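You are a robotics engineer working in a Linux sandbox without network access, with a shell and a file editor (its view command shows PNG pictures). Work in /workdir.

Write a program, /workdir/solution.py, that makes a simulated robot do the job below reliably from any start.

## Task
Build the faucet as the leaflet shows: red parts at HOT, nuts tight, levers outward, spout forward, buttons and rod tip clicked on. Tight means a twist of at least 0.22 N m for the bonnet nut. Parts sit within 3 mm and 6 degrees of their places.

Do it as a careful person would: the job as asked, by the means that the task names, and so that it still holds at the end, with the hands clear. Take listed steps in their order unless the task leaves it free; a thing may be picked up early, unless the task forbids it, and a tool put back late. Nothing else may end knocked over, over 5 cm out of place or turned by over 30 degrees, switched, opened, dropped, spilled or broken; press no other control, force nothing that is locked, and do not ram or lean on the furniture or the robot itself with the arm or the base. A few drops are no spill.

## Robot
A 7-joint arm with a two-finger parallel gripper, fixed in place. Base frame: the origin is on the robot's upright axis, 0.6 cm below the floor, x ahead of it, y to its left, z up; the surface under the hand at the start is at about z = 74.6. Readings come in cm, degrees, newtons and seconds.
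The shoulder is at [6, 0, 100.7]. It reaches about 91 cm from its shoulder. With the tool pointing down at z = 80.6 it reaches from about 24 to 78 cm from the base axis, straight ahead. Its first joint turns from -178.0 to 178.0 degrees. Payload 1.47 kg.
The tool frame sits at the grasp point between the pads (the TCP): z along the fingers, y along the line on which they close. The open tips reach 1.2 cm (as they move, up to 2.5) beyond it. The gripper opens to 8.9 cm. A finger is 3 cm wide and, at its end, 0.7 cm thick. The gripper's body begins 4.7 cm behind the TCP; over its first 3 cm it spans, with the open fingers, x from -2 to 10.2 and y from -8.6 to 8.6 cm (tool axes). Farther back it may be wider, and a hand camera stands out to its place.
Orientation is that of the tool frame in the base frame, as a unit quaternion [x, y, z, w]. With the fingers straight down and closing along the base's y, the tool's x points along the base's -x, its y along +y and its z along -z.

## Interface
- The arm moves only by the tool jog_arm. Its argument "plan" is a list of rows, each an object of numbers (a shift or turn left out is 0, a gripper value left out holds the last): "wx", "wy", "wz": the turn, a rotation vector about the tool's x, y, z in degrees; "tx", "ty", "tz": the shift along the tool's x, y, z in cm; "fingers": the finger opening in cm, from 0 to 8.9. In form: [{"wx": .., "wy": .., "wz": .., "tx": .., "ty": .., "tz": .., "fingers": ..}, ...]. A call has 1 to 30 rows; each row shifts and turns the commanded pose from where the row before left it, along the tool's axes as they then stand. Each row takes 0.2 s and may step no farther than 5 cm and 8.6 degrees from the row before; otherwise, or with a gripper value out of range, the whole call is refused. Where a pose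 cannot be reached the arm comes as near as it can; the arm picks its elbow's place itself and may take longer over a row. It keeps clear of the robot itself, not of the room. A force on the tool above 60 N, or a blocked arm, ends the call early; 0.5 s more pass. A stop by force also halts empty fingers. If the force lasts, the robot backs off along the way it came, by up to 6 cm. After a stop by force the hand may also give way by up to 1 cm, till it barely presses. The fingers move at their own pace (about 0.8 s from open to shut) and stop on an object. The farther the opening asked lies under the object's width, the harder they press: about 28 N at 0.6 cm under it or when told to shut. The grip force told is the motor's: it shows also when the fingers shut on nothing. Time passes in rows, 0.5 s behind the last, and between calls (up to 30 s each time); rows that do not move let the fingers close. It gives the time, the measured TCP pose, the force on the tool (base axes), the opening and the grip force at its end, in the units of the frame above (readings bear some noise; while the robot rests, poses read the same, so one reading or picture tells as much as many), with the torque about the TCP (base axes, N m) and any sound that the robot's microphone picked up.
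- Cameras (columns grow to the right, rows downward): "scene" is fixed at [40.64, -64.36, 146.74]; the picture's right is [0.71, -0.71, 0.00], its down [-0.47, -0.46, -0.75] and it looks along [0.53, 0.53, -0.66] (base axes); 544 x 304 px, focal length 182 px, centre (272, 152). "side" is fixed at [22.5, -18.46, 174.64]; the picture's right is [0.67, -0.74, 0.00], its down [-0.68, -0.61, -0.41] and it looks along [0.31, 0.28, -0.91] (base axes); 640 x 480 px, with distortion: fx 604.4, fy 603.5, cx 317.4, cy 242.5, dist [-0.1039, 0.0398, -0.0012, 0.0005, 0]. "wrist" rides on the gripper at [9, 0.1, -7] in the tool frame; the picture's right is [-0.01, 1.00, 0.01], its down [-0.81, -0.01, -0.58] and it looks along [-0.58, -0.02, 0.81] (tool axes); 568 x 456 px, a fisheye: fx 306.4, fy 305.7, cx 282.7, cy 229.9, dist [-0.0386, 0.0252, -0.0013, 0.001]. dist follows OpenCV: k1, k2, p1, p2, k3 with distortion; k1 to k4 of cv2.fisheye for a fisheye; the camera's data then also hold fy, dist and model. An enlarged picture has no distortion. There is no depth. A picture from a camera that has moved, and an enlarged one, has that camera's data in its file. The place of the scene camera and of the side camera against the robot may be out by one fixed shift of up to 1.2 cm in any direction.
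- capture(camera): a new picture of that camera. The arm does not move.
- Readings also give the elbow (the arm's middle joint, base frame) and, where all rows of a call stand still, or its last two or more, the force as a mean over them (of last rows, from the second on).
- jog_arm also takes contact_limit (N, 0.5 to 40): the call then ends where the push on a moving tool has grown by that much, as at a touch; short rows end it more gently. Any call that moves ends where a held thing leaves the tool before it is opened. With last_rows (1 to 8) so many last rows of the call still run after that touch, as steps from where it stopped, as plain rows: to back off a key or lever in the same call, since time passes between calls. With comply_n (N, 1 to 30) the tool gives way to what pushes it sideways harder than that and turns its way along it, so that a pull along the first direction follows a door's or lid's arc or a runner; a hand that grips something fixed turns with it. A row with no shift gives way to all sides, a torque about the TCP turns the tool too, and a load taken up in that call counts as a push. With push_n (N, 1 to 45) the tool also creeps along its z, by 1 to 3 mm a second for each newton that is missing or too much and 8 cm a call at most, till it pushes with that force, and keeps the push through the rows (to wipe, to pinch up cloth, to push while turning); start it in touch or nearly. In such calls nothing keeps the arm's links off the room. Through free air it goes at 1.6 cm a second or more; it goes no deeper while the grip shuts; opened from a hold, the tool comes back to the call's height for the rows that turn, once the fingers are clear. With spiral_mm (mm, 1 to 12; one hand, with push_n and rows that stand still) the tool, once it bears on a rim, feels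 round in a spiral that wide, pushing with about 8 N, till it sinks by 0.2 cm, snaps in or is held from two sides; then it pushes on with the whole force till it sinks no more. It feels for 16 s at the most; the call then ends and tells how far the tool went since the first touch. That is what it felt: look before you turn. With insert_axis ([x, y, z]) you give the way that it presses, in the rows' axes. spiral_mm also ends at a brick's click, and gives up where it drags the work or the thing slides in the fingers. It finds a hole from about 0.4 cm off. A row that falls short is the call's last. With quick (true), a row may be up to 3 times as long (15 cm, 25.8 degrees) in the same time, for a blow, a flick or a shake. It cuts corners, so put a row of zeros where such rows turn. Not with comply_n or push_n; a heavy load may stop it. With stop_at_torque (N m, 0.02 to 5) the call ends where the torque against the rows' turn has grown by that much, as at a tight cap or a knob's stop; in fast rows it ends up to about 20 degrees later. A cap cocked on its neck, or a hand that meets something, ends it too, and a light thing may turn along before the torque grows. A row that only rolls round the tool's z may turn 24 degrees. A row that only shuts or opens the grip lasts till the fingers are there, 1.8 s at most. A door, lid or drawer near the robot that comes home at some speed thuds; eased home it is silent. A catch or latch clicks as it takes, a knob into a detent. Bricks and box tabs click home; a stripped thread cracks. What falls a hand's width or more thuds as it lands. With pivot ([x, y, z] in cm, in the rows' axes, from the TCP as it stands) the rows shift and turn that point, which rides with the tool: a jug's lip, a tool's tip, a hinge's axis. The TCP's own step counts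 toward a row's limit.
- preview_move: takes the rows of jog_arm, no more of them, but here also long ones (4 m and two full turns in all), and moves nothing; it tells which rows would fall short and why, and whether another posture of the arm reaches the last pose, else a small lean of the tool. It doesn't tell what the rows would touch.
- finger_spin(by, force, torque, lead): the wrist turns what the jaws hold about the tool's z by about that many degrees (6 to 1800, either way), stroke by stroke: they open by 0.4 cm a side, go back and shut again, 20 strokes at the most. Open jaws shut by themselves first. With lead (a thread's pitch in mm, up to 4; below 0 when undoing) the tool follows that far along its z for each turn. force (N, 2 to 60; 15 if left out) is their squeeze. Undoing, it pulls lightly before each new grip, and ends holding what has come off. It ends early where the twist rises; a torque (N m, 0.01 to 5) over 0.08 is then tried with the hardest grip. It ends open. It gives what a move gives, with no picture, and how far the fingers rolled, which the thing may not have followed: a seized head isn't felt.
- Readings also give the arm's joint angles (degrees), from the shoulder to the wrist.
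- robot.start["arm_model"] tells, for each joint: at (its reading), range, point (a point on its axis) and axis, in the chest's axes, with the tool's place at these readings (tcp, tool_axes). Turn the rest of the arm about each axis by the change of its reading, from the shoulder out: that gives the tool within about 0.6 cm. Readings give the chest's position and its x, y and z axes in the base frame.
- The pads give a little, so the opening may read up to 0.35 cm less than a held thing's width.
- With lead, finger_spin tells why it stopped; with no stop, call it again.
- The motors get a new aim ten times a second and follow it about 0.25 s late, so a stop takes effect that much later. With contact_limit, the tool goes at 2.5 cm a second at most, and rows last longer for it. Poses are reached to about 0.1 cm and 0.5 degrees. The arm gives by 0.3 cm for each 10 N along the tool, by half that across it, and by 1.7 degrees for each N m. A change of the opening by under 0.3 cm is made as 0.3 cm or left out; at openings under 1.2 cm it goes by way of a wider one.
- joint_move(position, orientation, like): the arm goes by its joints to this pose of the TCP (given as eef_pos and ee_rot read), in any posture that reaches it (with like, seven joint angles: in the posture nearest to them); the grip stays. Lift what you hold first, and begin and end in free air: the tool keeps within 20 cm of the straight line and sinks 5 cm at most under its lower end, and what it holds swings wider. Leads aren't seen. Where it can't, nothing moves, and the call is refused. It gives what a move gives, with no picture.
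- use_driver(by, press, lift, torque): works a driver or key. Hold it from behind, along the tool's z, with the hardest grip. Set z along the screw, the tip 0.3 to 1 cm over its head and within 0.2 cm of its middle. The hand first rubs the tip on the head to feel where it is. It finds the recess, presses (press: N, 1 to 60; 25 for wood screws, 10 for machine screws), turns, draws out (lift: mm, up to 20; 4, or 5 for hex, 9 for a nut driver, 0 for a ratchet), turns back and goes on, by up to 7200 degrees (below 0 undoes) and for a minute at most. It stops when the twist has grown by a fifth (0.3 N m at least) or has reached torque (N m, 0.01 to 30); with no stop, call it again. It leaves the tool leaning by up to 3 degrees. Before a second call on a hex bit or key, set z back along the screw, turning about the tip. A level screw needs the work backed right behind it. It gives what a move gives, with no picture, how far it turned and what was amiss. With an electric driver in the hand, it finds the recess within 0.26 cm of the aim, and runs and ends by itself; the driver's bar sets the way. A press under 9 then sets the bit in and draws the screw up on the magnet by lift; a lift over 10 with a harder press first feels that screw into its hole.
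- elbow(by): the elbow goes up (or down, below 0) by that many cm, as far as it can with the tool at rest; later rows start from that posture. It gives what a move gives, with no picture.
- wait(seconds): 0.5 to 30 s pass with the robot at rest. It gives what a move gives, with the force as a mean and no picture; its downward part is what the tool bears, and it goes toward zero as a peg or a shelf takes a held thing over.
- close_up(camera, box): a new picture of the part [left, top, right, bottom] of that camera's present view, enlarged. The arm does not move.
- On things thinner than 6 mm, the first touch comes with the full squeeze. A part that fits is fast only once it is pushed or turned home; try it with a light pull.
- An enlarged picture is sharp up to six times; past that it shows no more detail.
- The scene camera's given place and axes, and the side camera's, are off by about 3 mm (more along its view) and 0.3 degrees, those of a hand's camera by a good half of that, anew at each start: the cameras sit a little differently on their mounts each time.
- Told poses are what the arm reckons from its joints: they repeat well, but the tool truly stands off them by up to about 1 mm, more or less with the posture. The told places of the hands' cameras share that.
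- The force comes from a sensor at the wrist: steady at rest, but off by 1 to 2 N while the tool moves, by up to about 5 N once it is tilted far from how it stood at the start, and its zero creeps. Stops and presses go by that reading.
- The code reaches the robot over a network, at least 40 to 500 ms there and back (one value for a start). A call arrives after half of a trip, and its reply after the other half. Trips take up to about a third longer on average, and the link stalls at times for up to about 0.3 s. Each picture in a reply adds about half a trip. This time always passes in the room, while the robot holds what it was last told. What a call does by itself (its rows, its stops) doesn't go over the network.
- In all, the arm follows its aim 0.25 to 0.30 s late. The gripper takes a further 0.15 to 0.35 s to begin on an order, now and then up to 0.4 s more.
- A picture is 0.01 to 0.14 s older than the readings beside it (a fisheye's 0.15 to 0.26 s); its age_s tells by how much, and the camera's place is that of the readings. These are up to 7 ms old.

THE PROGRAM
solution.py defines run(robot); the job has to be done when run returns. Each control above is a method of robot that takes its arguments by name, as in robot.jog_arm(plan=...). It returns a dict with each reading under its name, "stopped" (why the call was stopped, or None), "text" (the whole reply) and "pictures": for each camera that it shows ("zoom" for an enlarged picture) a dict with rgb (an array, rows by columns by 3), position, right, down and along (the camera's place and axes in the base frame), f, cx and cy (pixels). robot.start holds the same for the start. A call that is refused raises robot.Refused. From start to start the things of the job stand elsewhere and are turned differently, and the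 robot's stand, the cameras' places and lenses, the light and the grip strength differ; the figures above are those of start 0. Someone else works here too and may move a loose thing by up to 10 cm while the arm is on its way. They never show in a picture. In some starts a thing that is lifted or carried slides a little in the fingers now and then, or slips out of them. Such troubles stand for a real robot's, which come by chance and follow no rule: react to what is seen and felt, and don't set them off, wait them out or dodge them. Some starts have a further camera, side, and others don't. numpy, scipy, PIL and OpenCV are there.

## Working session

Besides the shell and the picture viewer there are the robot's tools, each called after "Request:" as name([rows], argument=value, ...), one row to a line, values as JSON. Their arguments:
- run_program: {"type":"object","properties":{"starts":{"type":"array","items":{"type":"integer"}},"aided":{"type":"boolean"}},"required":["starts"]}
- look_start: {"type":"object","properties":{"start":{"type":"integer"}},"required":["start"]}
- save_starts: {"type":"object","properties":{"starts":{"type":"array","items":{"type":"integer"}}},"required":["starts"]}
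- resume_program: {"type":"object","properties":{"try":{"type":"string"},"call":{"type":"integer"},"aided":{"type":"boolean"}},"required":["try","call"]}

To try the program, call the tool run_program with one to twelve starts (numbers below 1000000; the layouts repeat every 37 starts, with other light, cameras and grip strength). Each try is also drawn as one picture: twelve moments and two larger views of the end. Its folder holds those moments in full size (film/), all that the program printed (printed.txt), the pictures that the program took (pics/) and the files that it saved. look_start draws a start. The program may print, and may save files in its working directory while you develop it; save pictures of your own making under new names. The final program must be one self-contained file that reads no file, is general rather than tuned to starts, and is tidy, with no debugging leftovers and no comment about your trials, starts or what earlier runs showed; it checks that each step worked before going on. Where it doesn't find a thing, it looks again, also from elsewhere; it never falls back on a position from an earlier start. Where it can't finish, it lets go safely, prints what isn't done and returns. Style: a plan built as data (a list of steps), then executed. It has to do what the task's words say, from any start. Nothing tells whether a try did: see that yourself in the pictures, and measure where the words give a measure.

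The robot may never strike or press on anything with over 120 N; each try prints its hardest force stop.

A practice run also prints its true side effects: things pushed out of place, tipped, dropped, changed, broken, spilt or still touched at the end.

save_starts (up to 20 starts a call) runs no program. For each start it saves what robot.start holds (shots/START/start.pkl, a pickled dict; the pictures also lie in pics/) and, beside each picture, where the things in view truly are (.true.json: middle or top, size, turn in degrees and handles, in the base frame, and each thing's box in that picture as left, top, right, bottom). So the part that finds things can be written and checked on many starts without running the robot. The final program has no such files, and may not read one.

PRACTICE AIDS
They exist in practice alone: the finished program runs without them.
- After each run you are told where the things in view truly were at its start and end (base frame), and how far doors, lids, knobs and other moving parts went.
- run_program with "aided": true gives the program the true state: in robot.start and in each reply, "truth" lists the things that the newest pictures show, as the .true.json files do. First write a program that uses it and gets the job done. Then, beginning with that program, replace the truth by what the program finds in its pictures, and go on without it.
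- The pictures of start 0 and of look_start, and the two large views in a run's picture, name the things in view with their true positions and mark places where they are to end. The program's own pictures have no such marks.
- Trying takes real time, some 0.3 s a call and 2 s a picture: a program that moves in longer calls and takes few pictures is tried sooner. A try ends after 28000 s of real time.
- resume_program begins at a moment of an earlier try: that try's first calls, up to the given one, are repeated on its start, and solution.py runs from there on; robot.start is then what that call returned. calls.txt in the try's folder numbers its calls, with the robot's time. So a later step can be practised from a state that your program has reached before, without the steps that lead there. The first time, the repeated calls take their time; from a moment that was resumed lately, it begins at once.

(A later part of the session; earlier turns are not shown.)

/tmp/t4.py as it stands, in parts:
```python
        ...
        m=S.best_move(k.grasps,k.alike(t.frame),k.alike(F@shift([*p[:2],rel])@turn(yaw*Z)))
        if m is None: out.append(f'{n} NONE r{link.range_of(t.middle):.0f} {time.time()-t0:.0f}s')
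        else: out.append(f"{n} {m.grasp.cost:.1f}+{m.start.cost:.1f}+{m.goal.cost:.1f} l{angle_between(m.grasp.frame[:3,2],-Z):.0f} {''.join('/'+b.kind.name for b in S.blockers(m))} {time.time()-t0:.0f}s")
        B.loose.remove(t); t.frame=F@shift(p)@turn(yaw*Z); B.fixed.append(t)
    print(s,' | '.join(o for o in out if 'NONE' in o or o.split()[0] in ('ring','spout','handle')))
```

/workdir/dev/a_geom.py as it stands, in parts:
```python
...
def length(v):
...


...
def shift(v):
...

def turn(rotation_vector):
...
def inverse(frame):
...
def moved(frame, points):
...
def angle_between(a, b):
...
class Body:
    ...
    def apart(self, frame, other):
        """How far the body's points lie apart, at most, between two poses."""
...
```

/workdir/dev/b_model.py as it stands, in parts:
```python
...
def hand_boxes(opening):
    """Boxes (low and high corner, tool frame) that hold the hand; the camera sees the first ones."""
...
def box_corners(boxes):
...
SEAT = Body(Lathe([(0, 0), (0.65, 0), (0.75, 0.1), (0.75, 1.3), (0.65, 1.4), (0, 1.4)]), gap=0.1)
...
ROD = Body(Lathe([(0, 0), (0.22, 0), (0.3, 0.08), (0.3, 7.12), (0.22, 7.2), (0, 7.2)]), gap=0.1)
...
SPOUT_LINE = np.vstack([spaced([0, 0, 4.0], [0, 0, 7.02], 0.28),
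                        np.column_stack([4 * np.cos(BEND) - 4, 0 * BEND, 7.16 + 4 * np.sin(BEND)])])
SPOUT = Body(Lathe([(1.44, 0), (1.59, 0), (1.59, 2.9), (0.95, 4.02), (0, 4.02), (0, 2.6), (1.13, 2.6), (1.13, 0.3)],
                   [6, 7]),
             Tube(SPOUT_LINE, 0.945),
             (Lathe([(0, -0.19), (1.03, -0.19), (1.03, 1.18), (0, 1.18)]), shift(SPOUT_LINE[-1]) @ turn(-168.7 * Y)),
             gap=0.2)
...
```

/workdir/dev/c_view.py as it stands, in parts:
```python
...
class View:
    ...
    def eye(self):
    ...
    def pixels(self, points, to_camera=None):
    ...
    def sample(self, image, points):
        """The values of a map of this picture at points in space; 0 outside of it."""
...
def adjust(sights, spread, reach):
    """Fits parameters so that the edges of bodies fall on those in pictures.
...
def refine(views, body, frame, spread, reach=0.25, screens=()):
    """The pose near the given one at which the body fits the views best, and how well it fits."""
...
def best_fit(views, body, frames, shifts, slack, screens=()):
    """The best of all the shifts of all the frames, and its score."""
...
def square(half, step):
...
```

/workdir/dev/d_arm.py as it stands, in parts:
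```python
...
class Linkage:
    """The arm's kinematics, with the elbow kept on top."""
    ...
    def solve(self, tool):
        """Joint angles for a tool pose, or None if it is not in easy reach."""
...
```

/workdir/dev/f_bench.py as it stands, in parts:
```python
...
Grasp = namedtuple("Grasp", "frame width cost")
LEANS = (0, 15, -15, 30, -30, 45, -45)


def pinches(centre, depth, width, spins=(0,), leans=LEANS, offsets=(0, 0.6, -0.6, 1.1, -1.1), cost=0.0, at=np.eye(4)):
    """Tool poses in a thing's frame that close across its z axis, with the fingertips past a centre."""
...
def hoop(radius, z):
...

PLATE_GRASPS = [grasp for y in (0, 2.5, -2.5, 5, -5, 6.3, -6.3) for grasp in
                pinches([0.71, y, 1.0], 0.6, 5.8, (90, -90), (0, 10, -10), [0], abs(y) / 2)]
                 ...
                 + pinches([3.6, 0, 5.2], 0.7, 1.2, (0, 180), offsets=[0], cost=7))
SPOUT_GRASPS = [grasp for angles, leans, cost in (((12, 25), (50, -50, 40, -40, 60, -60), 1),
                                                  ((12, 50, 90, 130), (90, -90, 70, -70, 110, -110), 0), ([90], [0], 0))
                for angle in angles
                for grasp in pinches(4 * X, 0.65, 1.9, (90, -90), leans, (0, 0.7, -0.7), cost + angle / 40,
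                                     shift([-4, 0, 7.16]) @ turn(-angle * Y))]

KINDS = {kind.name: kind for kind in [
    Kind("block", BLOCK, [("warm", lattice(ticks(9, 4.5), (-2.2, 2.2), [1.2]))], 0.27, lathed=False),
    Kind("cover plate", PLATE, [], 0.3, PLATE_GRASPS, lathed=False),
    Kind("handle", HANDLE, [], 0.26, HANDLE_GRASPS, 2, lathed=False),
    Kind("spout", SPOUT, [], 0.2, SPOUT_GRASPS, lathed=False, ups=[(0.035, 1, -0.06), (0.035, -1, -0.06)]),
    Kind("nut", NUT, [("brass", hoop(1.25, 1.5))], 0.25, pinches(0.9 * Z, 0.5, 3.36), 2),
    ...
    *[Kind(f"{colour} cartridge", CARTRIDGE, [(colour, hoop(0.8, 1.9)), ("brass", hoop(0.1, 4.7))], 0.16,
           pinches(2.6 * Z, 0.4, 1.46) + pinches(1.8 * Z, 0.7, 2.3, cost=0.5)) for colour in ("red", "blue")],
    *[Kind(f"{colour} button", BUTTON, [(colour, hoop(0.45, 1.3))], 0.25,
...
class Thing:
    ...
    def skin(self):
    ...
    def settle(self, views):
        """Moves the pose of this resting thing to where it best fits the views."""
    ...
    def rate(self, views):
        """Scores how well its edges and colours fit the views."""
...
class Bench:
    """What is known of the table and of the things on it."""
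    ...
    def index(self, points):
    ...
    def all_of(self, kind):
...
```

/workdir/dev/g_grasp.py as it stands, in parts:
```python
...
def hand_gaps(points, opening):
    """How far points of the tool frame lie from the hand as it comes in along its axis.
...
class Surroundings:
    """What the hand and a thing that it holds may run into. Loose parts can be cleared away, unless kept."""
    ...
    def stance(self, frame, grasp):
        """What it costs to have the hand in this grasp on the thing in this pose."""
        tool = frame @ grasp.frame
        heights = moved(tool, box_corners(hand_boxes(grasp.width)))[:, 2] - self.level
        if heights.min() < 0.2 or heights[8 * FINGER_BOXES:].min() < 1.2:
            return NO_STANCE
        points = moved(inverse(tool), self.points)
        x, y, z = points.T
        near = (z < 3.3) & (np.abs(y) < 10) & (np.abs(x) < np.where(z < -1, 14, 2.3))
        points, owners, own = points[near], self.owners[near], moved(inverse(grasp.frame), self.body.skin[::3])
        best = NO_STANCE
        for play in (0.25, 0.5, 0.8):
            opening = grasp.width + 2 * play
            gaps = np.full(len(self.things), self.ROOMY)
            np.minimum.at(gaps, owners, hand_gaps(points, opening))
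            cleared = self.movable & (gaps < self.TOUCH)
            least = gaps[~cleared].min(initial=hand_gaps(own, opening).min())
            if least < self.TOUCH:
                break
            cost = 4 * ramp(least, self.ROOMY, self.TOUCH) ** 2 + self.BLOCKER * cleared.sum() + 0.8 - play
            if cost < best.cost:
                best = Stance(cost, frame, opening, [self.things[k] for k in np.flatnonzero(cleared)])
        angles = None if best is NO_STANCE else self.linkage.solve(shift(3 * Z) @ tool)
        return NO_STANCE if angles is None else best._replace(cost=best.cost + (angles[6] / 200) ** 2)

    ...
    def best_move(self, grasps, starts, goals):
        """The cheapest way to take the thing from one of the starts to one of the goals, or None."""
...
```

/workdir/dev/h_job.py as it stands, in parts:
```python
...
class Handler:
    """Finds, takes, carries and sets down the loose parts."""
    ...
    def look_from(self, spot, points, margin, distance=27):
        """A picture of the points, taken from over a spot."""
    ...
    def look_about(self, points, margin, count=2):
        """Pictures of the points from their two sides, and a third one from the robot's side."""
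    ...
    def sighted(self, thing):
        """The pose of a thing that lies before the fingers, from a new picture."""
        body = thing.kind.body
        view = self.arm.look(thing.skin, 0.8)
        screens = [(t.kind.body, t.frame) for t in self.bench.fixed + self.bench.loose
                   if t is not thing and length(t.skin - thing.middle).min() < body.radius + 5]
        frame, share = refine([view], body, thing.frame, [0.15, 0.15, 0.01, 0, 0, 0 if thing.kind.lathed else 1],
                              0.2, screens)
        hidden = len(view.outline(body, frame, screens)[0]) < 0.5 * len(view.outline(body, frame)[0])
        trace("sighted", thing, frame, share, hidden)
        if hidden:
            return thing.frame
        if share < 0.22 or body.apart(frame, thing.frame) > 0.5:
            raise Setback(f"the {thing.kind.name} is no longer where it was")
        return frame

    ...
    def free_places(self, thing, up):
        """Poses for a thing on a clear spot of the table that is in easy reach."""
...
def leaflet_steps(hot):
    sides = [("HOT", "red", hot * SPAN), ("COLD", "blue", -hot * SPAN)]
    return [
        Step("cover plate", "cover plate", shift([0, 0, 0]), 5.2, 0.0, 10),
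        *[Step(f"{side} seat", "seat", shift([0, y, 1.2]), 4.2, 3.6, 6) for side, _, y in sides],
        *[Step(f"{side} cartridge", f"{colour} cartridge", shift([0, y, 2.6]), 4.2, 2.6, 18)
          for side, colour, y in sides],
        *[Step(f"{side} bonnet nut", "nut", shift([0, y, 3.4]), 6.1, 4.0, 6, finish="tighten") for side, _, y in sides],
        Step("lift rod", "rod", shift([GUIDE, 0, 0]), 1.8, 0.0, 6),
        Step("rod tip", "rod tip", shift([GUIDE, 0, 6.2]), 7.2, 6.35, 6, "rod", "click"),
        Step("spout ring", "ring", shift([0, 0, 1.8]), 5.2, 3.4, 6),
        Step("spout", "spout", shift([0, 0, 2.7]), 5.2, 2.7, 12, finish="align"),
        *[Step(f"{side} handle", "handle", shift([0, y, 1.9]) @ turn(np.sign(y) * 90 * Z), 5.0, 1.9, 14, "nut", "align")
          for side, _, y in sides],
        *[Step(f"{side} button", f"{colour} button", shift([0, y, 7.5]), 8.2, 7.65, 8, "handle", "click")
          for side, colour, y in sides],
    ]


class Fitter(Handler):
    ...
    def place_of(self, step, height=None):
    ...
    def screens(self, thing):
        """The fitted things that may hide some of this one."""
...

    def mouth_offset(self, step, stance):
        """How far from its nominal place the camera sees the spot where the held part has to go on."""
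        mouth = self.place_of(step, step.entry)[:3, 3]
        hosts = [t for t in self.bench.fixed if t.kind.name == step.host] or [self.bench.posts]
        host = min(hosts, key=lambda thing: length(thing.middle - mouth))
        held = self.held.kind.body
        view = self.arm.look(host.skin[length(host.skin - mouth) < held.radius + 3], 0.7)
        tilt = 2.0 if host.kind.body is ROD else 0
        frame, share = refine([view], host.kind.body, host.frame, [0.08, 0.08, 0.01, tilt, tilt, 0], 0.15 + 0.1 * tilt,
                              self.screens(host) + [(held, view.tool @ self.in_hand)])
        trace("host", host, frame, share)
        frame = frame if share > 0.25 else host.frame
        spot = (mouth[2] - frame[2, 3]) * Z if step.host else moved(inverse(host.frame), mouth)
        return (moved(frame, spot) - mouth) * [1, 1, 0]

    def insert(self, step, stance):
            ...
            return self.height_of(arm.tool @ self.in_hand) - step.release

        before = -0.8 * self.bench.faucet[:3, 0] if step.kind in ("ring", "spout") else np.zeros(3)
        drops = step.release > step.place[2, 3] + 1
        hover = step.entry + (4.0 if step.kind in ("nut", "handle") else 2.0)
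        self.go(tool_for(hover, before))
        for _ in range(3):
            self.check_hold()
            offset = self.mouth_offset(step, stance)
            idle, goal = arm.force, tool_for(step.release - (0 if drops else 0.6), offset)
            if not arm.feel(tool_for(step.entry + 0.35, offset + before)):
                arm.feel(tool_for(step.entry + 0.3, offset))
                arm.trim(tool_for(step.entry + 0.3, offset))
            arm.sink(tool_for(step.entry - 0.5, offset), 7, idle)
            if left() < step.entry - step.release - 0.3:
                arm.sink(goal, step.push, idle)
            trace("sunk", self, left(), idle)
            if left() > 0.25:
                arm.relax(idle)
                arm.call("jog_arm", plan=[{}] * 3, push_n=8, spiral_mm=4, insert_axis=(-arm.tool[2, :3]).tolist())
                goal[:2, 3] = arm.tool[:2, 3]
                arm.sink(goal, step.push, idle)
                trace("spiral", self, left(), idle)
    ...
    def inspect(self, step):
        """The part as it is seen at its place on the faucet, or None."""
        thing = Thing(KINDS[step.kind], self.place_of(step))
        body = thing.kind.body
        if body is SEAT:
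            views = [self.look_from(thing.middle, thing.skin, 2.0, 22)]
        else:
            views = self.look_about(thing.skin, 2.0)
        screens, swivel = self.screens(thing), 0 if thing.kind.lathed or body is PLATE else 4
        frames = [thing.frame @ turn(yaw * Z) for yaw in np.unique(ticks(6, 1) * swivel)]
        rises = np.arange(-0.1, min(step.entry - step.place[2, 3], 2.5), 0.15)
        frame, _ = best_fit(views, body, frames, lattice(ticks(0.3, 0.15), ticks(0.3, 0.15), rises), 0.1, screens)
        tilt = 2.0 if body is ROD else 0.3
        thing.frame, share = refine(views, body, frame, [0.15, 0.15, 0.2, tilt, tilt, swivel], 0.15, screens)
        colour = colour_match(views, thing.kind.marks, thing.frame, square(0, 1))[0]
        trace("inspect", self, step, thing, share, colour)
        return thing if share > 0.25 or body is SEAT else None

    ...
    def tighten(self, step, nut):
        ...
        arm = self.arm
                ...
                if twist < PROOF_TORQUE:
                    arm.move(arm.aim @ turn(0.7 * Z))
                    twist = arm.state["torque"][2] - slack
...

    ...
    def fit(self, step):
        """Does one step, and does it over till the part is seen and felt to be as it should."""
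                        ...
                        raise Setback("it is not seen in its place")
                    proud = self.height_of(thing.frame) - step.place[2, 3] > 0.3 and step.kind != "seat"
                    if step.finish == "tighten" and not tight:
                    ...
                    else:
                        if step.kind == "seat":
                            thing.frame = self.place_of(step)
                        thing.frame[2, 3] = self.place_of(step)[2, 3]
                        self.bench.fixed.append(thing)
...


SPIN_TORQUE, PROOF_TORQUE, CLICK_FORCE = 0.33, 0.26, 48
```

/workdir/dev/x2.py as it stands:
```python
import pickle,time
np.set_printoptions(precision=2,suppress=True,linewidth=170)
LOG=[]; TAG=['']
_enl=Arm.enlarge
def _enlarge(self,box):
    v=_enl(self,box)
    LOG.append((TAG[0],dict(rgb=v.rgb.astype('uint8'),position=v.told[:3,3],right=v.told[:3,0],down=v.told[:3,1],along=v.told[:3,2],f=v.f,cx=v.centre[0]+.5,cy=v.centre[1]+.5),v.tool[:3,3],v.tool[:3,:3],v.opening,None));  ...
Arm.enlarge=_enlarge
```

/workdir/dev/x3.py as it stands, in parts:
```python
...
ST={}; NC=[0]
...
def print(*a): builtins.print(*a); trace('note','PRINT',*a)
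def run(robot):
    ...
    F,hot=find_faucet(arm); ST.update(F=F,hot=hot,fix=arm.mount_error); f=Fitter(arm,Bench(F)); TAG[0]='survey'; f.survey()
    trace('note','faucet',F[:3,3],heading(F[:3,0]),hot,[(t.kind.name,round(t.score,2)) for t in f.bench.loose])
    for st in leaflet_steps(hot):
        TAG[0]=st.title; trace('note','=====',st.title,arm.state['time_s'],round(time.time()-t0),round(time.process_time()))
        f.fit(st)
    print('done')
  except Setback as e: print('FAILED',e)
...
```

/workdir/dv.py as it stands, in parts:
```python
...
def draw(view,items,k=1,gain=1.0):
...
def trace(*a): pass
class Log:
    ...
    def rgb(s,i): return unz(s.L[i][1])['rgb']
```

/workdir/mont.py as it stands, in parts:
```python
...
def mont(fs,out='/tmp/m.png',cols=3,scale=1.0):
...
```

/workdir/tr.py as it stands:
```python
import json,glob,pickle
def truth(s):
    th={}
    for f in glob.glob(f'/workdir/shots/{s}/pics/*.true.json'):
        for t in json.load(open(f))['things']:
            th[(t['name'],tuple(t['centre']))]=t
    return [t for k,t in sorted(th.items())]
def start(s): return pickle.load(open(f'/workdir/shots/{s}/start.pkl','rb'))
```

```bash
cd /workdir; wc -l dev/[a-h]_*.py; cat > tv.py <<'E'
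import sys,re
L=open(f'/workdir/runs/{sys.argv[1]}/trace.txt').read()
L=re.sub(r'\[ +','[',L); L=re.sub(r' +\]',']',L); L=re.sub(r' +',' ',L); L=re.sub(r'-0\.(?=[ \]])','0',L); L=re.sub(r'(\d)\.(?=[ \]])',r'\1',L); L=re.sub(r'(?<![\d])0\.(\d)',r'.\1',L); L=re.sub(r'\n\[\d+\|\d+\] twist',' tw',L)
L=L.split('\n'); on=len(sys.argv)<3; n=0
for l in L:
    if len(sys.argv)>2 and '=====' in l: on=bool(re.search(sys.argv[2],l))
    if on and n<(int(sys.argv[3]) if len(sys.argv)>3 else 999): print(l[:260]); n+=1
E
python3 tv.py 020_start3
```

```text
  260 dev/a_geom.py
   96 dev/b_model.py
  279 dev/c_view.py
  250 dev/d_arm.py
  111 dev/e_find.py
  264 dev/f_bench.py
   94 dev/g_grasp.py
  446 dev/h_job.py
 1800 total
[25|114] faucet [44.71 .2 76.57] -.012259369435226852 1 [('block', np.float64(.52)), ('cover plate', np.float64(.57)), ('handle', np.float64(.49)), ('handle', np.float64(.47)), ('spout', np.float64(.33)), ('nut', np.float64(.58)), ('ring', np.float64(.58)), ('
[25|114] ===== cover plate 121.7 154 46
[27|125] take cover plate sc.56 @[-13.2 -.1 -2.1] cost .0+.2+1.8 lean0 to[0 0 0] []
[28|130] sighted cover plate d[-.04 .04 -.01] .85 
[29|136] sighted cover plate d[.03 .04 0] .79 
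[30|143] hold kept[.02 0 .02][.2 .4 .1] .76 slid[.02 0 .02][.2 .4 .1] .76
[31|145] host posts d[.01 .05 0] .11
[31|168] sunk left -.00 at[.02 -.01 0] F[-2 1 14]
[33|182] inspect d[-.02 -.04 -.01][.2 0 0] .61 col1.00
[33|182] ===== HOT seat 221.2 247 47
[35|191] take seat sc.65 @[-12 -14.1 -2.3] cost .5+.0+.3 lean0 to[0 5 4] []
[36|197] sighted seat d[-.04 .04 0] .82 
[37|200] sighted seat d[-.04 .03 0] .66 
[38|207] hold kept[0 -.02 0][0 .2 0] .56 slid[0 -.01 0][0 .4 0] .57
[39|209] host posts d[-.05 0 0] .85
[39|217] sunk left -.09 at[-.06 5.06 3.51] F[-2 0 0]
[40|224] inspect d[0 -.02 2.55][0 0 0] .59 col1.00
[40|224] ===== COLD seat 266.0 286 49
[42|233] take seat sc.57 @[-9.7 -21.2 -2.3] cost .5+.0+.3 lean0 to[0 -5 4] []
[43|239] sighted seat d[-.08 .08 0] .90 
[44|242] sighted seat d[0 .02 0] .78 
[45|249] hold kept[.01 -.01 0][0 0 0] .64 slid[.01 -.01 -.01][0 0 0] .64
[46|251] host posts d[-.01 .01 0] .88
[46|257] sunk left -.05 at[-.02 -5.09 3.55] F[0 0 0]
[47|264] inspect d[.03 .01 2.56][0 0 0] .66 col1.00
[47|264] ===== HOT cartridge 308.4 323 50
[49|272] take red cartridge sc.52 @[-3.7 -25.2 -.6] cost .0+.1+.1 lean0 to[0 5 3] []
[50|278] sighted red cartridge d[-.04 .01 0] .71 
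[51|281] sighted red cartridge d[-.03 .02 0] .68 
[52|289] hold kept[-.02 -.01 .01][.2 0 0] .60 slid[-.06 -.01 .07][.2 .6 0] .60
[53|291] host posts d[-.05 0 -.01] .79
[53|304] sunk left -.00 at[.02 5.1 2.6] F[-5 0 23]
[55|323] inspect d[-.02 0 .04][0 0 0] .43 col.91
[55|323] ===== COLD cartridge 367.6 382 53
[57|331] take blue cartridge sc.52 @[-.7 -11.6 -.6] cost .7+2.4+.1 lean0 to[0 -5 3] []
[58|337] sighted blue cartridge d[-.03 -.03 0] .62 
[59|340] sighted blue cartridge d[.01 .03 0] .63 
[60|347] hold kept[-.02 0 .01][0 -.1 0] .61 slid[-.07 0 .1][0 .5 0] .62
[61|349] host posts d[-.03 .01 0] .81
[61|362] sunk left .01 at[.01 -5.09 2.61] F[-4 1 22]
[63|378] inspect d[-.01 .01 .03][0 0 0] .42 col.91
[63|378] ===== HOT bonnet nut 424.3 437 56
[65|387] take nut sc.61 @[-6.7 15.6 -2.2] cost .0+.0+.0 lean0 to[0 5 4] []
[66|393] sighted nut d[-.07 -.01 0] .75 
[67|397] sighted nut d[-.02 -.02 -.01] .75 
[68|404] hold kept[-.04 -.01 .02][0 .1 0] .71 slid[-.1 0 .07][0 -.1 0] .72
[69|406] host posts d[-.02 -.02 0] .73
[69|418] sunk left -.01 at[-.1 5.07 3.99] F[-3 -2 6]
[71|430] inspect d[-.01 0 .71][.1 0 0] .42 col1.00
[71|440] ! finger_spin the twist at the wrist rose to the torque asked for [-.4 .2 0] w 4.9
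[71|440] spin 1039.0 the twist at the wrist rose to the torque asked for z6.38 {} tw .25 tw .35
[73|455] inspect d[.02 .02 .03][.1 0 0] .54 col1.00
[73|455] ===== COLD bonnet nut 585.0 604 59
[75|464] take nut sc.61 @[-11.4 -25.7 -2.2] cost .0+.0+.0 lean0 to[0 -5 4] []
[76|470] sighted nut d[-.02 .03 -.01] .76 
[77|476] sighted nut d[-.04 .02 0] .75 
[78|482] hold kept[-.01 0 .01][0 -.1 0] .75 slid[-.05 0 .04][0 -.2 0] .75
[79|484] host posts d[0 .03 0] .77
[79|498] sunk left -.00 at[-.06 -5.05 4] F[-4 0 6]
[81|511] inspect d[.03 .02 .61][.1 .1 0] .47 col1.00
[81|520] spin 1010.0 None z6.32 {} tw .01 tw .00 tw .01 tw .01 tw .01 tw .01 tw .00 tw .01 tw .01 tw .00 tw .01 tw .01
[81|536] ! finger_spin the twist at the wrist rose to the torque asked for [-.1 .1 -.3] w 5.07
[81|536] spin 180.0 the twist at the wrist rose to the torque asked for z6.29 {} tw .15 tw .43
[83|551] inspect d[.05 .02 .03][.1 0 0] .51 col1.00
[83|551] ===== lift rod 784.8 791 61
[85|560] take rod sc.52 @[10.3 -15.6 1.8] cost .0+.0+.0 lean0 to[3 0 0] []
[86|565] sighted rod d[-.03 -.02 0] .88 
[87|568] sighted rod d[-.05 0 0] .88 
[88|575] hold kept[.01 0 0][0 .1 0] .54 slid[-.49 -.02 .82][.2 4.5 0] .54
[89|577] host posts d[-.05 .02 0] .55
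[89|588] sunk left .02 at[2.62 .03 .02] F[-2 0 9]
[91|600] inspect d[.03 .32 .02][2.4 -.4 0] .54 col1.00
[91|600] ===== rod tip 835.5 835 63
[93|609] take rod tip sc.54 @[0 23.8 -2.1] cost .0+.0+.0 lean0 to[3 0 6] []
[94|615] sighted rod tip d[.01 -.01 0] .01 
[94|615] PRINT rod tip: the rod tip is no longer where it was
[101|648] take rod tip sc.49 @[-6.9 29.8 -2.1] cost .0+.0+.0 lean0 to[3 0 6] []
[102|654] sighted rod tip d[0 -.03 0] .88 
[103|660] sighted rod tip d[-.05 0 0] .87 
[104|667] hold kept[0 -.02 .01][.2 -.4 0] .67 slid[-.17 .01 .16][0 -.3 0] .69
[105|669] host rod d[.08 -.3 0] .76
[105|680] sunk left -.04 at[2.72 .03 6.31] F[0 0 8]
[107|694] inspect d[.03 0 .19][.1 -.1 0] .44 col1.00
[107|704] ! jog_arm snap [-.7 .1 13.4] w .0
[107|705] pressed tip z8.08 F[-1 0 18] clicks1
[109|718] inspect d[-.33 .01 0][.1 -.2 0] .47 col1.00
[109|718] ===== spout ring 954.0 935 68
[111|727] take ring sc.58 @[11.2 32.2 -2.5] cost .0+.0+3.2 lean0 to[0 0 3] []
[112|733] sighted ring d[-.02 0 .01] .78 
[113|737] sighted ring d[0 0 0] .89 
[114|746] hold kept[.02 0 0][0 -.1 0] .90 slid[.03 0 0][0 0 0] .90
[115|748] host posts d[-.06 .02 0] .54
[115|757] sunk left .05 at[-.05 .01 3.45] F[1 0 0]
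[117|768] inspect d[.06 .04 -.05][0 -.1 0] .54 col.60
[117|768] ===== spout 1008.3 987 70
[119|777] PRINT spout: the fingers can't get at the spout
[121|787] PRINT spout: the fingers can't get at the spout
[123|797] PRINT spout: the fingers can't get at the spout
[125|807] PRINT spout: the fingers can't get at the spout
[127|817] take spout sc.24 @[4.5 -28.2 -1.1] cost 2.8+4.5+.2 lean61 to[-6 -53 -1] []
[128|826] sighted spout d[.09 .11 0] .14 
[128|826] PRINT spout: the spout is no longer where it was
[128|828] PRINT FAILED gave up on the spout
```

```bash
cd /workdir && python3 tv.py 020_start7 'HOT cart' 32
```

```text
[54|313] ===== HOT cartridge 369.5 368 46
[56|322] take red cartridge sc.42 @[8.1 -25.8 .6] cost .7+.8+.1 lean0 to[0 5 3] []
[57|328] sighted red cartridge d[.01 .03 0] .55 
[58|331] sighted red cartridge d[0 -.01 0] .58 
[59|339] hold kept[-.04 0 .01][0 -.1 0] .59 slid[-.07 0 .05][.1 .2 0] .59
[60|341] host posts d[-.01 0 0] .81
[60|350] sunk left 1.34 at[-.04 5.12 3.94] F[-3 -3 10]
[60|356] spiral left .84 at[-.11 5.04 3.44] F[-2 -5 20]
[61|366] hold kept[0 .01 .01][-.2 1.1 0] .42 slid[.31 .01 .05][-.2 8.3 0] .62
[62|368] host posts d[-.01 0 0] .81
[62|381] sunk left .96 at[-.01 5.11 3.56] F[-2 -3 20]
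[62|391] spiral left .69 at[-.36 5.01 3.29] F[-1 -4 21]
[63|401] hold kept[-.06 .01 0][-.2 .6 0] .41 slid[.39 -.01 -.12][.1 8.7 0] .62
[64|403] host posts d[0 0 0] .81
[64|412] sunk left 1.32 at[-.03 5.15 3.92] F[-2 -1 7]
[64|419] spiral left .87 at[-.07 4.98 3.47] F[-2 -3 22]
[64|426] PRINT HOT cartridge: the HOT cartridge does not go on
[65|433] hold kept[.01 -.01 -.01][.4 .4 0] .60 slid[.03 -.02 -.03][.4 .3 0] .61
[67|452] inspect d[.01 -.2 -.08][0 0 0] .19 col.00
[69|461] take red cartridge sc.48 @[-10.6 40.8 -.7] cost .0+.1+.1 lean0 to[0 5 3] []
[70|467] sighted red cartridge d[-.03 -.07 0] .65 
[71|471] sighted red cartridge d[0 0 0] .65 
[72|479] hold kept[.02 .01 0][-.1 .1 0] .58 slid[.01 .01 .03][-.1 .3 0] .59
[73|481] host posts d[.01 .01 -.01] .80
[73|487] sunk left 1.34 at[.03 5.11 3.94] F[-1 -1 8]
[73|495] spiral left .94 at[.01 5.13 3.54] F[0 -4 20]
[74|505] hold kept[.15 .01 -.01][-.3 3.3 0] .57 slid[.13 .01 .07][-.2 4.7 0] .61
[75|507] host posts d[-.02 -.01 0] .80
[75|516] sunk left 1.31 at[-.05 5.15 3.91] F[-1 -2 8]
[75|524] spiral left .86 at[-.21 5.01 3.46] F[-2 -3 20]
[76|535] hold kept[-.01 .01 0][-.1 1 0] .42 slid[.37 -.01 0][.4 9.7 0] .62
[77|537] host posts d[0 -.01 0] .80
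```

```bash
cd /workdir && cat > /tmp/t5.py <<'E'
from dv import *
import tr
s=4
F,L,tab,lf=pickle.load(open(f'/tmp/bench{s}.pkl','rb'))
B=Bench(F); B.table=tab
B.loose=[Thing(KINDS[{'plate':'cover plate'}.get(n,n)],f) for n,f,_ in L]; link=Linkage(tr.start(s))
k=KINDS['spout']; t=B.all_of(k)[0]; S=Surroundings(link,B,t)
print(t.frame[2,:3],t.skin[:,2].min()-B.level, (moved(t.frame,SPOUT_LINE)[::8,2]-B.level))
for g in k.grasps[:60]:
    tool=t.frame@g.frame
    if tool[2,2]>-.3: continue
    h=moved(tool,box_corners(hand_boxes(g.width)))[:,2]-B.level
    print(round(g.cost,2),round(angle_between(tool[:3,2],-Z)),h.min().round(2),h[64:].min().round(1),hand_gaps(moved(inverse(g.frame),SPOUT.skin),2.4).min().round(2),link.solve(tool) is not None)
G=Log('020_start3'); G7=Log('020_start7');G4=Log('020_start4')
mont([G.rgb(i) for i in (39,46,32,108,117,127)]+[G4.rgb(39),G7.rgb(53)],cols=4,scale=.7)
E
./py /tmp/t5.py
```

```text
[ 0.008  0.998 -0.068] -0.04609905456038632 [1.445 1.296 1.145 1.012 0.94  0.949 1.037]
0.3 4 0.52 5.6 0.01 False
0.3 4 0.52 5.6 0.01 True
1.25 4 0.32 5.2 0.0 True
1.25 4 0.32 5.2 0.0 True
1.28 4 0.57 5.6 0.0 False
1.28 4 0.47 5.5 0.0 False
1.28 4 0.47 5.5 0.0 True
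1.28 4 0.57 5.6 0.0 True
1.3 44 -0.26 3.4 0.0 False
1.3 44 -1.36 -1.4 0.0 False
1.3 24 0.06 4.7 0.0 False
1.3 16 0.23 5.1 0.0 False
1.3 24 0.06 3.6 0.0 True
1.3 16 0.23 5.1 0.0 True
1.62 44 -0.35 3.3 0.0 False
1.62 44 -1.4 -1.4 0.0 False
1.8 54 -0.36 1.9 0.0 False
1.8 34 -0.12 4.1 0.0 False
1.8 54 -3.74 -3.7 0.0 False
1.8 34 -0.12 1.1 0.0 False
2.12 54 -0.45 1.8 0.0 False
2.12 34 -0.2 4.0 0.0 False
2.12 54 -3.78 -3.8 0.0 False
2.12 34 -0.2 1.1 0.0 False
2.23 4 0.35 5.3 0.0 True
2.23 4 0.28 5.2 0.0 True
2.23 4 0.28 5.2 0.0 True
2.23 4 0.35 5.3 0.0 True
2.25 23 -0.15 4.4 0.0 True
2.25 17 -0.02 4.7 0.0 True
```

View /tmp/m.png

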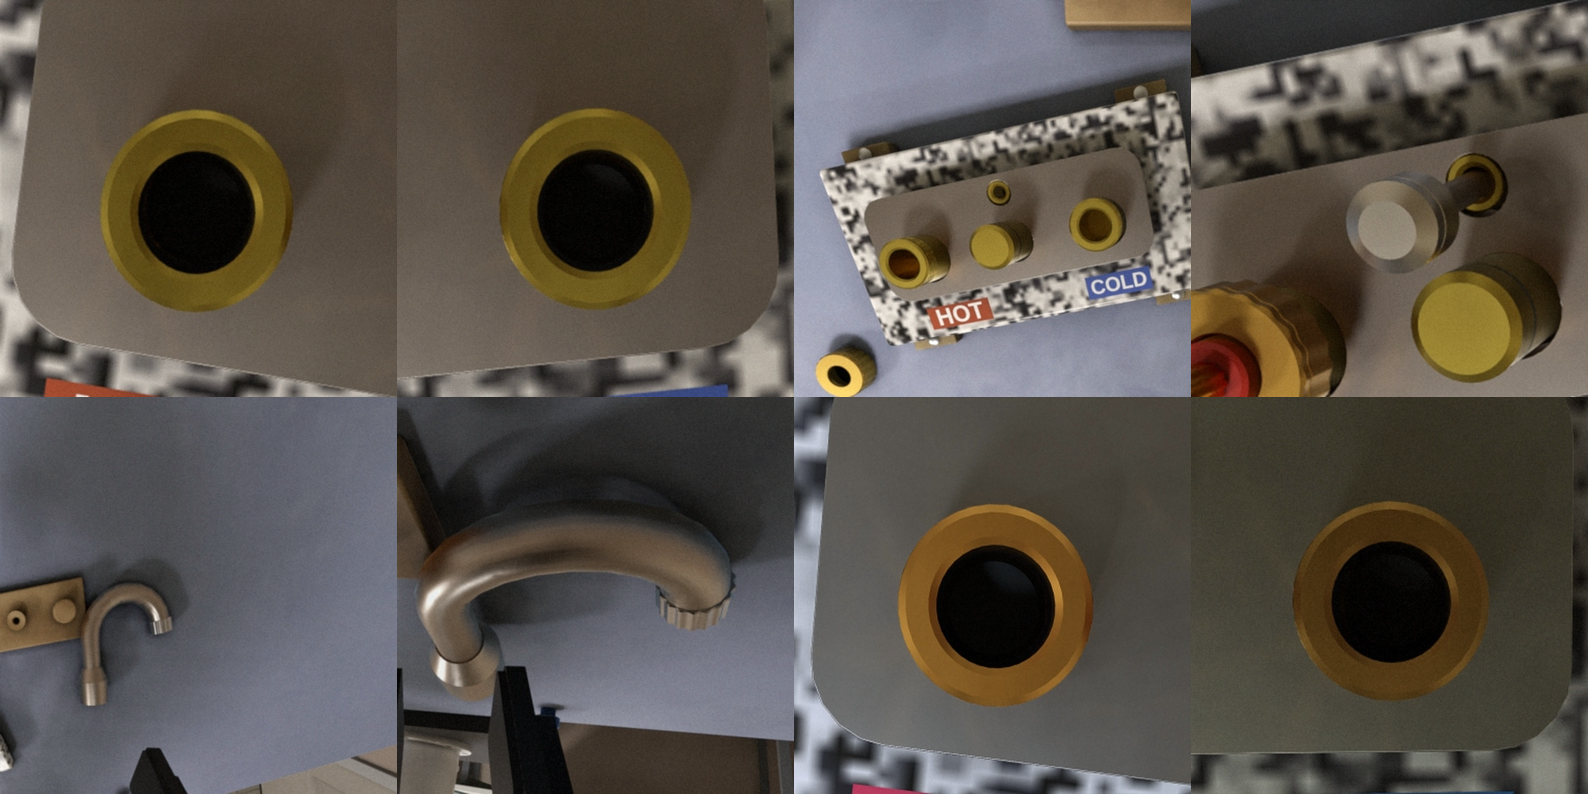

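```bash
cd /workdir && cat > /tmp/t5.py <<'E'
from dv import *
import tr
ims=[]
for s,ids in ((3,(117,118)),(4,(-2,-1))):
    F,L,tab,lf=pickle.load(open(f'/tmp/bench{s}.pkl','rb'))
    G=Log(f'020_start{s}'); V=[G[i] for i in ids]
    t=Thing(KINDS['spout'],[f for n,f,_ in L if n=='spout'][0])
    for i in range(5):
        print(s,round(t.rate(V),2),t.frame[2,:3],t.middle,round(t.skin[:,2].min()-G.F[2,3]+3,2)); t.settle(V)
    if s==3: V.append(G[127])
    for v in V:
        c=v.pixels(t.middle)*2
        ims.append(cv2.getRectSubPix(draw(v,[(SPOUT,t.frame)],2,1.3),(568,568),tuple(c)) if v is not V[-1] or s==4 else draw(v,[(SPOUT,t.frame)]))
mont(ims,cols=3)
E
./py /tmp/t5.py
```

```text
3 0.29 [ 0.128  0.992 -0.004] [ 49.289 -27.733  75.171] 0.02
3 0.29 [ 0.129  0.992 -0.004] [ 49.253 -27.731  75.166] 0.01
3 0.28 [0.128 0.991 0.033] [ 49.242 -27.732  75.067] -0.06
3 0.28 [0.127 0.991 0.03 ] [ 49.242 -27.733  75.074] -0.05
3 0.28 [0.127 0.992 0.03 ] [ 49.242 -27.733  75.074] -0.05
4 0.39 [ 0.008  0.998 -0.068] [56.953 23.019 75.226] -0.06
4 0.4 [ 0.018  0.998 -0.066] [56.943 23.013 75.24 ] -0.02
4 0.4 [ 0.018  0.998 -0.066] [56.944 23.013 75.24 ] -0.02
4 0.4 [ 0.018  0.998 -0.066] [56.944 23.013 75.24 ] -0.02
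4 0.4 [ 0.018  0.998 -0.066] [56.944 23.013 75.24 ] -0.02
```

View /tmp/m.png

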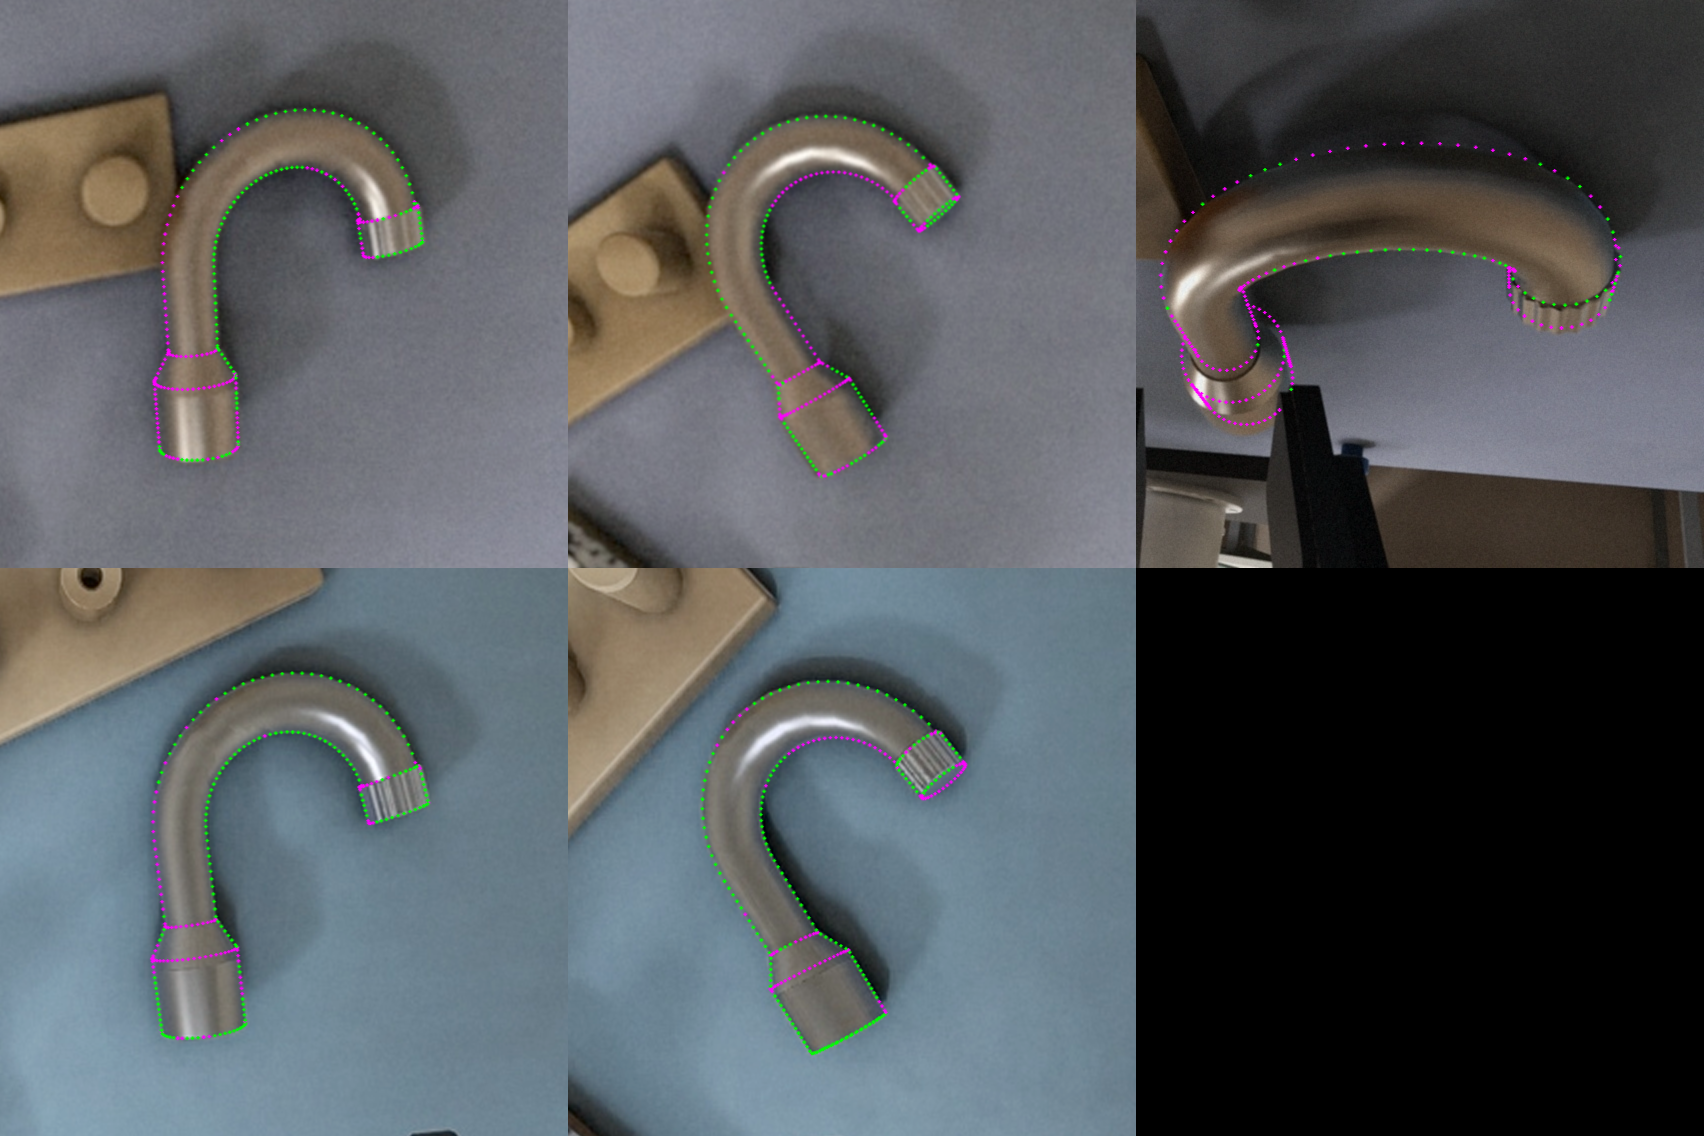

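```bash
cd /workdir && python3 - <<'E'
p='/workdir/dev/f_bench.py'; s=open(p).read()
a=s.index('SPOUT_GRASPS ='); b=s.index('KINDS = {')
s=s[:a]+'''SPOUT_GRASPS = (pinches(6.8 * Z, 0.65, 1.9, (90, -90), both_ways(52, 44, 60, 68), both_ways(0.8))
                + pinches(5.9 * Z, 0.65, 1.9, (90, -90), both_ways(90, 75, 105, 120, 135), (0, *both_ways(0.8)))
                + pinches([-4, 0, 11.16], 0.9, 1.9, (0, 180), [0], [0]))
for station in (25, 55, 85, 115, 145):
    on_bend = shift([-4, 0, 7.16]) @ turn(-station * Y)
    SPOUT_GRASPS += pinches(3.8 * X, 0.65, 2.3, (90, -90), both_ways(90), [0], 1 + station / 100, on_bend)
    SPOUT_GRASPS += pinches(3.95 * X, 0.5, 2.0, (90, -90), both_ways(62, 118, 48, 132), both_ways(1.0), 3, on_bend)

'''+s[b:]
s=s.replace('''LEANS = (0, 15, -15, 30, -30, 45, -45)


def pinches(centre, depth, width, spins=(0,), leans=LEANS, offsets=(0, 0.6, -0.6, 1.1, -1.1), cost=0.0, at=np.eye(4)):''','''

def both_ways(*values):
    return [sign * value for value in values for sign in (1, -1)]


def pinches(centre, depth, width, spins=(0,), leans=(0, *both_ways(15, 30, 45)), offsets=(0, *both_ways(0.6, 1.1)),
            cost=0.0, at=np.eye(4)):''')
s=s.replace("for y in (0, 2.5, -2.5, 5, -5, 6.3, -6.3)","for y in (0, *both_ways(2.5, 5, 6.3))")
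s=s.replace("pinches(2.6 * Z, 0.4, 1.46)","pinches(2.6 * Z, 0.45, 1.46)")
open(p,'w').write(s)

p='/workdir/dev/g_grasp.py'; s=open(p).read()
s=s.replace('''            least = gaps[~cleared].min(initial=hand_gaps(own, opening).min())
            if least < self.TOUCH:
                break
''','''            if gaps[~cleared].min() < self.TOUCH:
                break
            least = min(gaps[~cleared].min(), hand_gaps(own, opening).min())
''').replace("            if cost < best.cost:\n                best = Stance","            if least >= self.TOUCH and cost < best.cost:\n                best = Stance")
open(p,'w').write(s)

p='/workdir/dev/h_job.py'; s=open(p).read()
s=s.replace('''        frame, share = refine([view], body, thing.frame, [0.15, 0.15, 0.01, 0, 0, 0 if thing.kind.lathed else 1],
                              0.2, screens)
''','''        tilt, swivel = float(body is SPOUT), float(not thing.kind.lathed)
        frame, share = refine([view], body, thing.frame, [0.15, 0.15, 0.01 + 0.05 * tilt, tilt, tilt, swivel],
                              0.2 + 0.1 * tilt, screens)
''').replace("if share < 0.22 or body.apart(frame, thing.frame) > 0.5:","if share < 0.7 * thing.kind.least or body.apart(frame, thing.frame) > 0.5 + 0.3 * tilt:")
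s=s.replace("4.2, 2.6, 18)","4.2, 2.6, CLICK_FORCE)").replace("step.entry - step.release - 0.3:","step.entry - step.release - 0.15:")
s=s.replace('''        if body is SEAT:
            views = [self.look_from(thing.middle, thing.skin, 2.0, 22)]
        else:
            views = self.look_about(thing.skin, 2.0)
''','''        if body is SEAT:
            view = self.look_from(thing.middle, thing.skin, 2.0, 22)
            bore, rim = (view.sample(view.smooth, moved(thing.frame, hoop(*at))).mean(0) for at in ((0.4, 1.4), (1.05, 3)))
            trace("note", "bore", bore, rim)
            return thing if bore[0] - bore[2] < 0.1 * (rim[0] - rim[2]) else None
        views = self.look_about(thing.skin, 2.0)
''').replace("return thing if share > 0.25 or body is SEAT else None","return thing if share > 0.25 else None")
s=s.replace(''' > 0.3 and step.kind != "seat"''',' > 0.3').replace('''                        if step.kind == "seat":
                            thing.frame = self.place_of(step)
''','')
s=s.replace("turn(0.7 * Z)","turn(0.45 * Z)").replace("0.33, 0.26, 48","0.32, 0.25, 46")
s=s.replace('''        tilt = 2.0 if body is ROD else 0.3
        thing.frame, share = refine(views, body, frame, [0.15, 0.15, 0.2, tilt, tilt, swivel], 0.15, screens)
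''','''        if body is ROD:
            thing.frame, share = self.leaning(views, thing, screens)
        else:
            thing.frame, share = refine(views, body, frame, [0.15, 0.15, 0.2, 0.3, 0.3, swivel], 0.15, screens)
''')
s=s.replace('''        tilt = 2.0 if host.kind.body is ROD else 0
        frame, share = refine([view], host.kind.body, host.frame, [0.08, 0.08, 0.01, tilt, tilt, 0], 0.15 + 0.1 * tilt,
                              self.screens(host) + [(held, view.tool @ self.in_hand)])
''','''        screens = self.screens(host) + [(held, view.tool @ self.in_hand)]
        if host.kind.body is ROD:
            frame, share = self.leaning([view], host, screens)
        else:
            frame, share = refine([view], host.kind.body, host.frame, [0.08, 0.08, 0.01, 0, 0, 0], 0.15, screens)
''')
s=s.replace('''    def mouth_offset(self, step, stance):''','''    def leaning(self, views, rod, screens):
        """The pose of the rod, which leans a little in its guide, and how well it fits the views."""
        upright = shift(rod.frame[:3, 3])
        frame, _ = best_fit(views, ROD, [upright @ turn(lean) for lean in square(3, 1)], square(0, 1), 0.06, screens)
        lean, share = adjust(lambda x: [(view, ROD, frame @ turn(x), screens) for view in views], [1, 1, 0], 0.1)
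        return frame @ turn(lean), share

    def mouth_offset(self, step):''').replace("self.mouth_offset(step, stance)","self.mouth_offset(step)")
open(p,'w').write(s)
p='/workdir/dev/x3.py'; s=open(p).read()
s=s.replace("        f.fit(st)\n","        if NEG: f.inspect(st)\n        f.fit(st)\n").replace("ST={};","NEG=True; ST={};").replace("[(t.kind.name,round(t.score,2)) for t in f.bench.loose]","' '.join(f'{t.kind.name[:7]} {t.score:.2f}' for t in f.bench.loose)")
s=s.replace("    print('done')","    trace('note','===== final')\n    for st in leaflet_steps(hot)[8:]: f.bench.fixed=[t for t in f.bench.fixed if t.kind.name not in('red button','blue button')]; keep=f.bench.fixed; f.bench.fixed=[t for t in keep if length(t.frame[:3,3]-f.place_of(st)[:3,3])>.5]; f.inspect(st); f.bench.fixed=keep\n    print('done')")
open(p,'w').write(s)
E
./build.sh dev/x2.py dev/x3.py
export OMP_NUM_THREADS=1; sed -i "s/'NONE' in o or o.split()\[0\] in ('ring','spout','handle')/o.split()[0] in ('spout',)/" /tmp/t4.py
python3 - <<'E'
s=open('/tmp/t4.py').read()
s=s.replace("        if m is None: out","""        if m is None and n=='spout':
            class A: linkage=link
            H=Handler(A,B); pl=H.free_places(t,max(k.ups,key=lambda up:up@t.frame[2,:3])); on=S.best_move(k.grasps,pl,[F@shift([0,0,rel])]); mv=on and S.best_move(k.grasps,[t.frame],[on.start.frame]); m2=S.best_move(k.grasps,[t.frame],pl)
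            for q in (on,mv,m2): out.append('spout '+('-' if not q else f'{q.grasp.cost:.1f}+{q.start.cost:.1f}+{q.goal.cost:.1f}'))
        if m is None: out""")
open('/tmp/t4.py','w').write(s)
E
(./py /tmp/t4.py 0 2 3 4 5 > /tmp/o1 2>&1 &  ./py /tmp/t4.py 7 8 9 10 11 > /tmp/o2 2>&1; wait); cat /tmp/o1 /tmp/o2
```

```text
0 spout 1.9+0.0+0.1 l90  0s
2 spout 1.6+0.1+0.0 l90  0s
3 spout 1.6+1.0+0.0 l90  0s
4 spout 2.1+0.2+0.2 l90  0s
5 spout 1.6+0.0+0.0 | spout 2.8+0.0+0.4 | spout 2.8+0.0+0.0 | spout NONE r83 2s
7 spout 5.7+0.1+0.0 l67  0s
8 spout 1.6+0.0+0.0 l90  0s
9 spout 1.2+0.0+1.6 l90  0s
10 spout 7.8+0.3+3.0 l92  0s
11 spout 1.6+0.0+0.0 | spout 2.0+1.7+0.5 | spout 2.0+1.7+0.0 | spout NONE r73 2s
```

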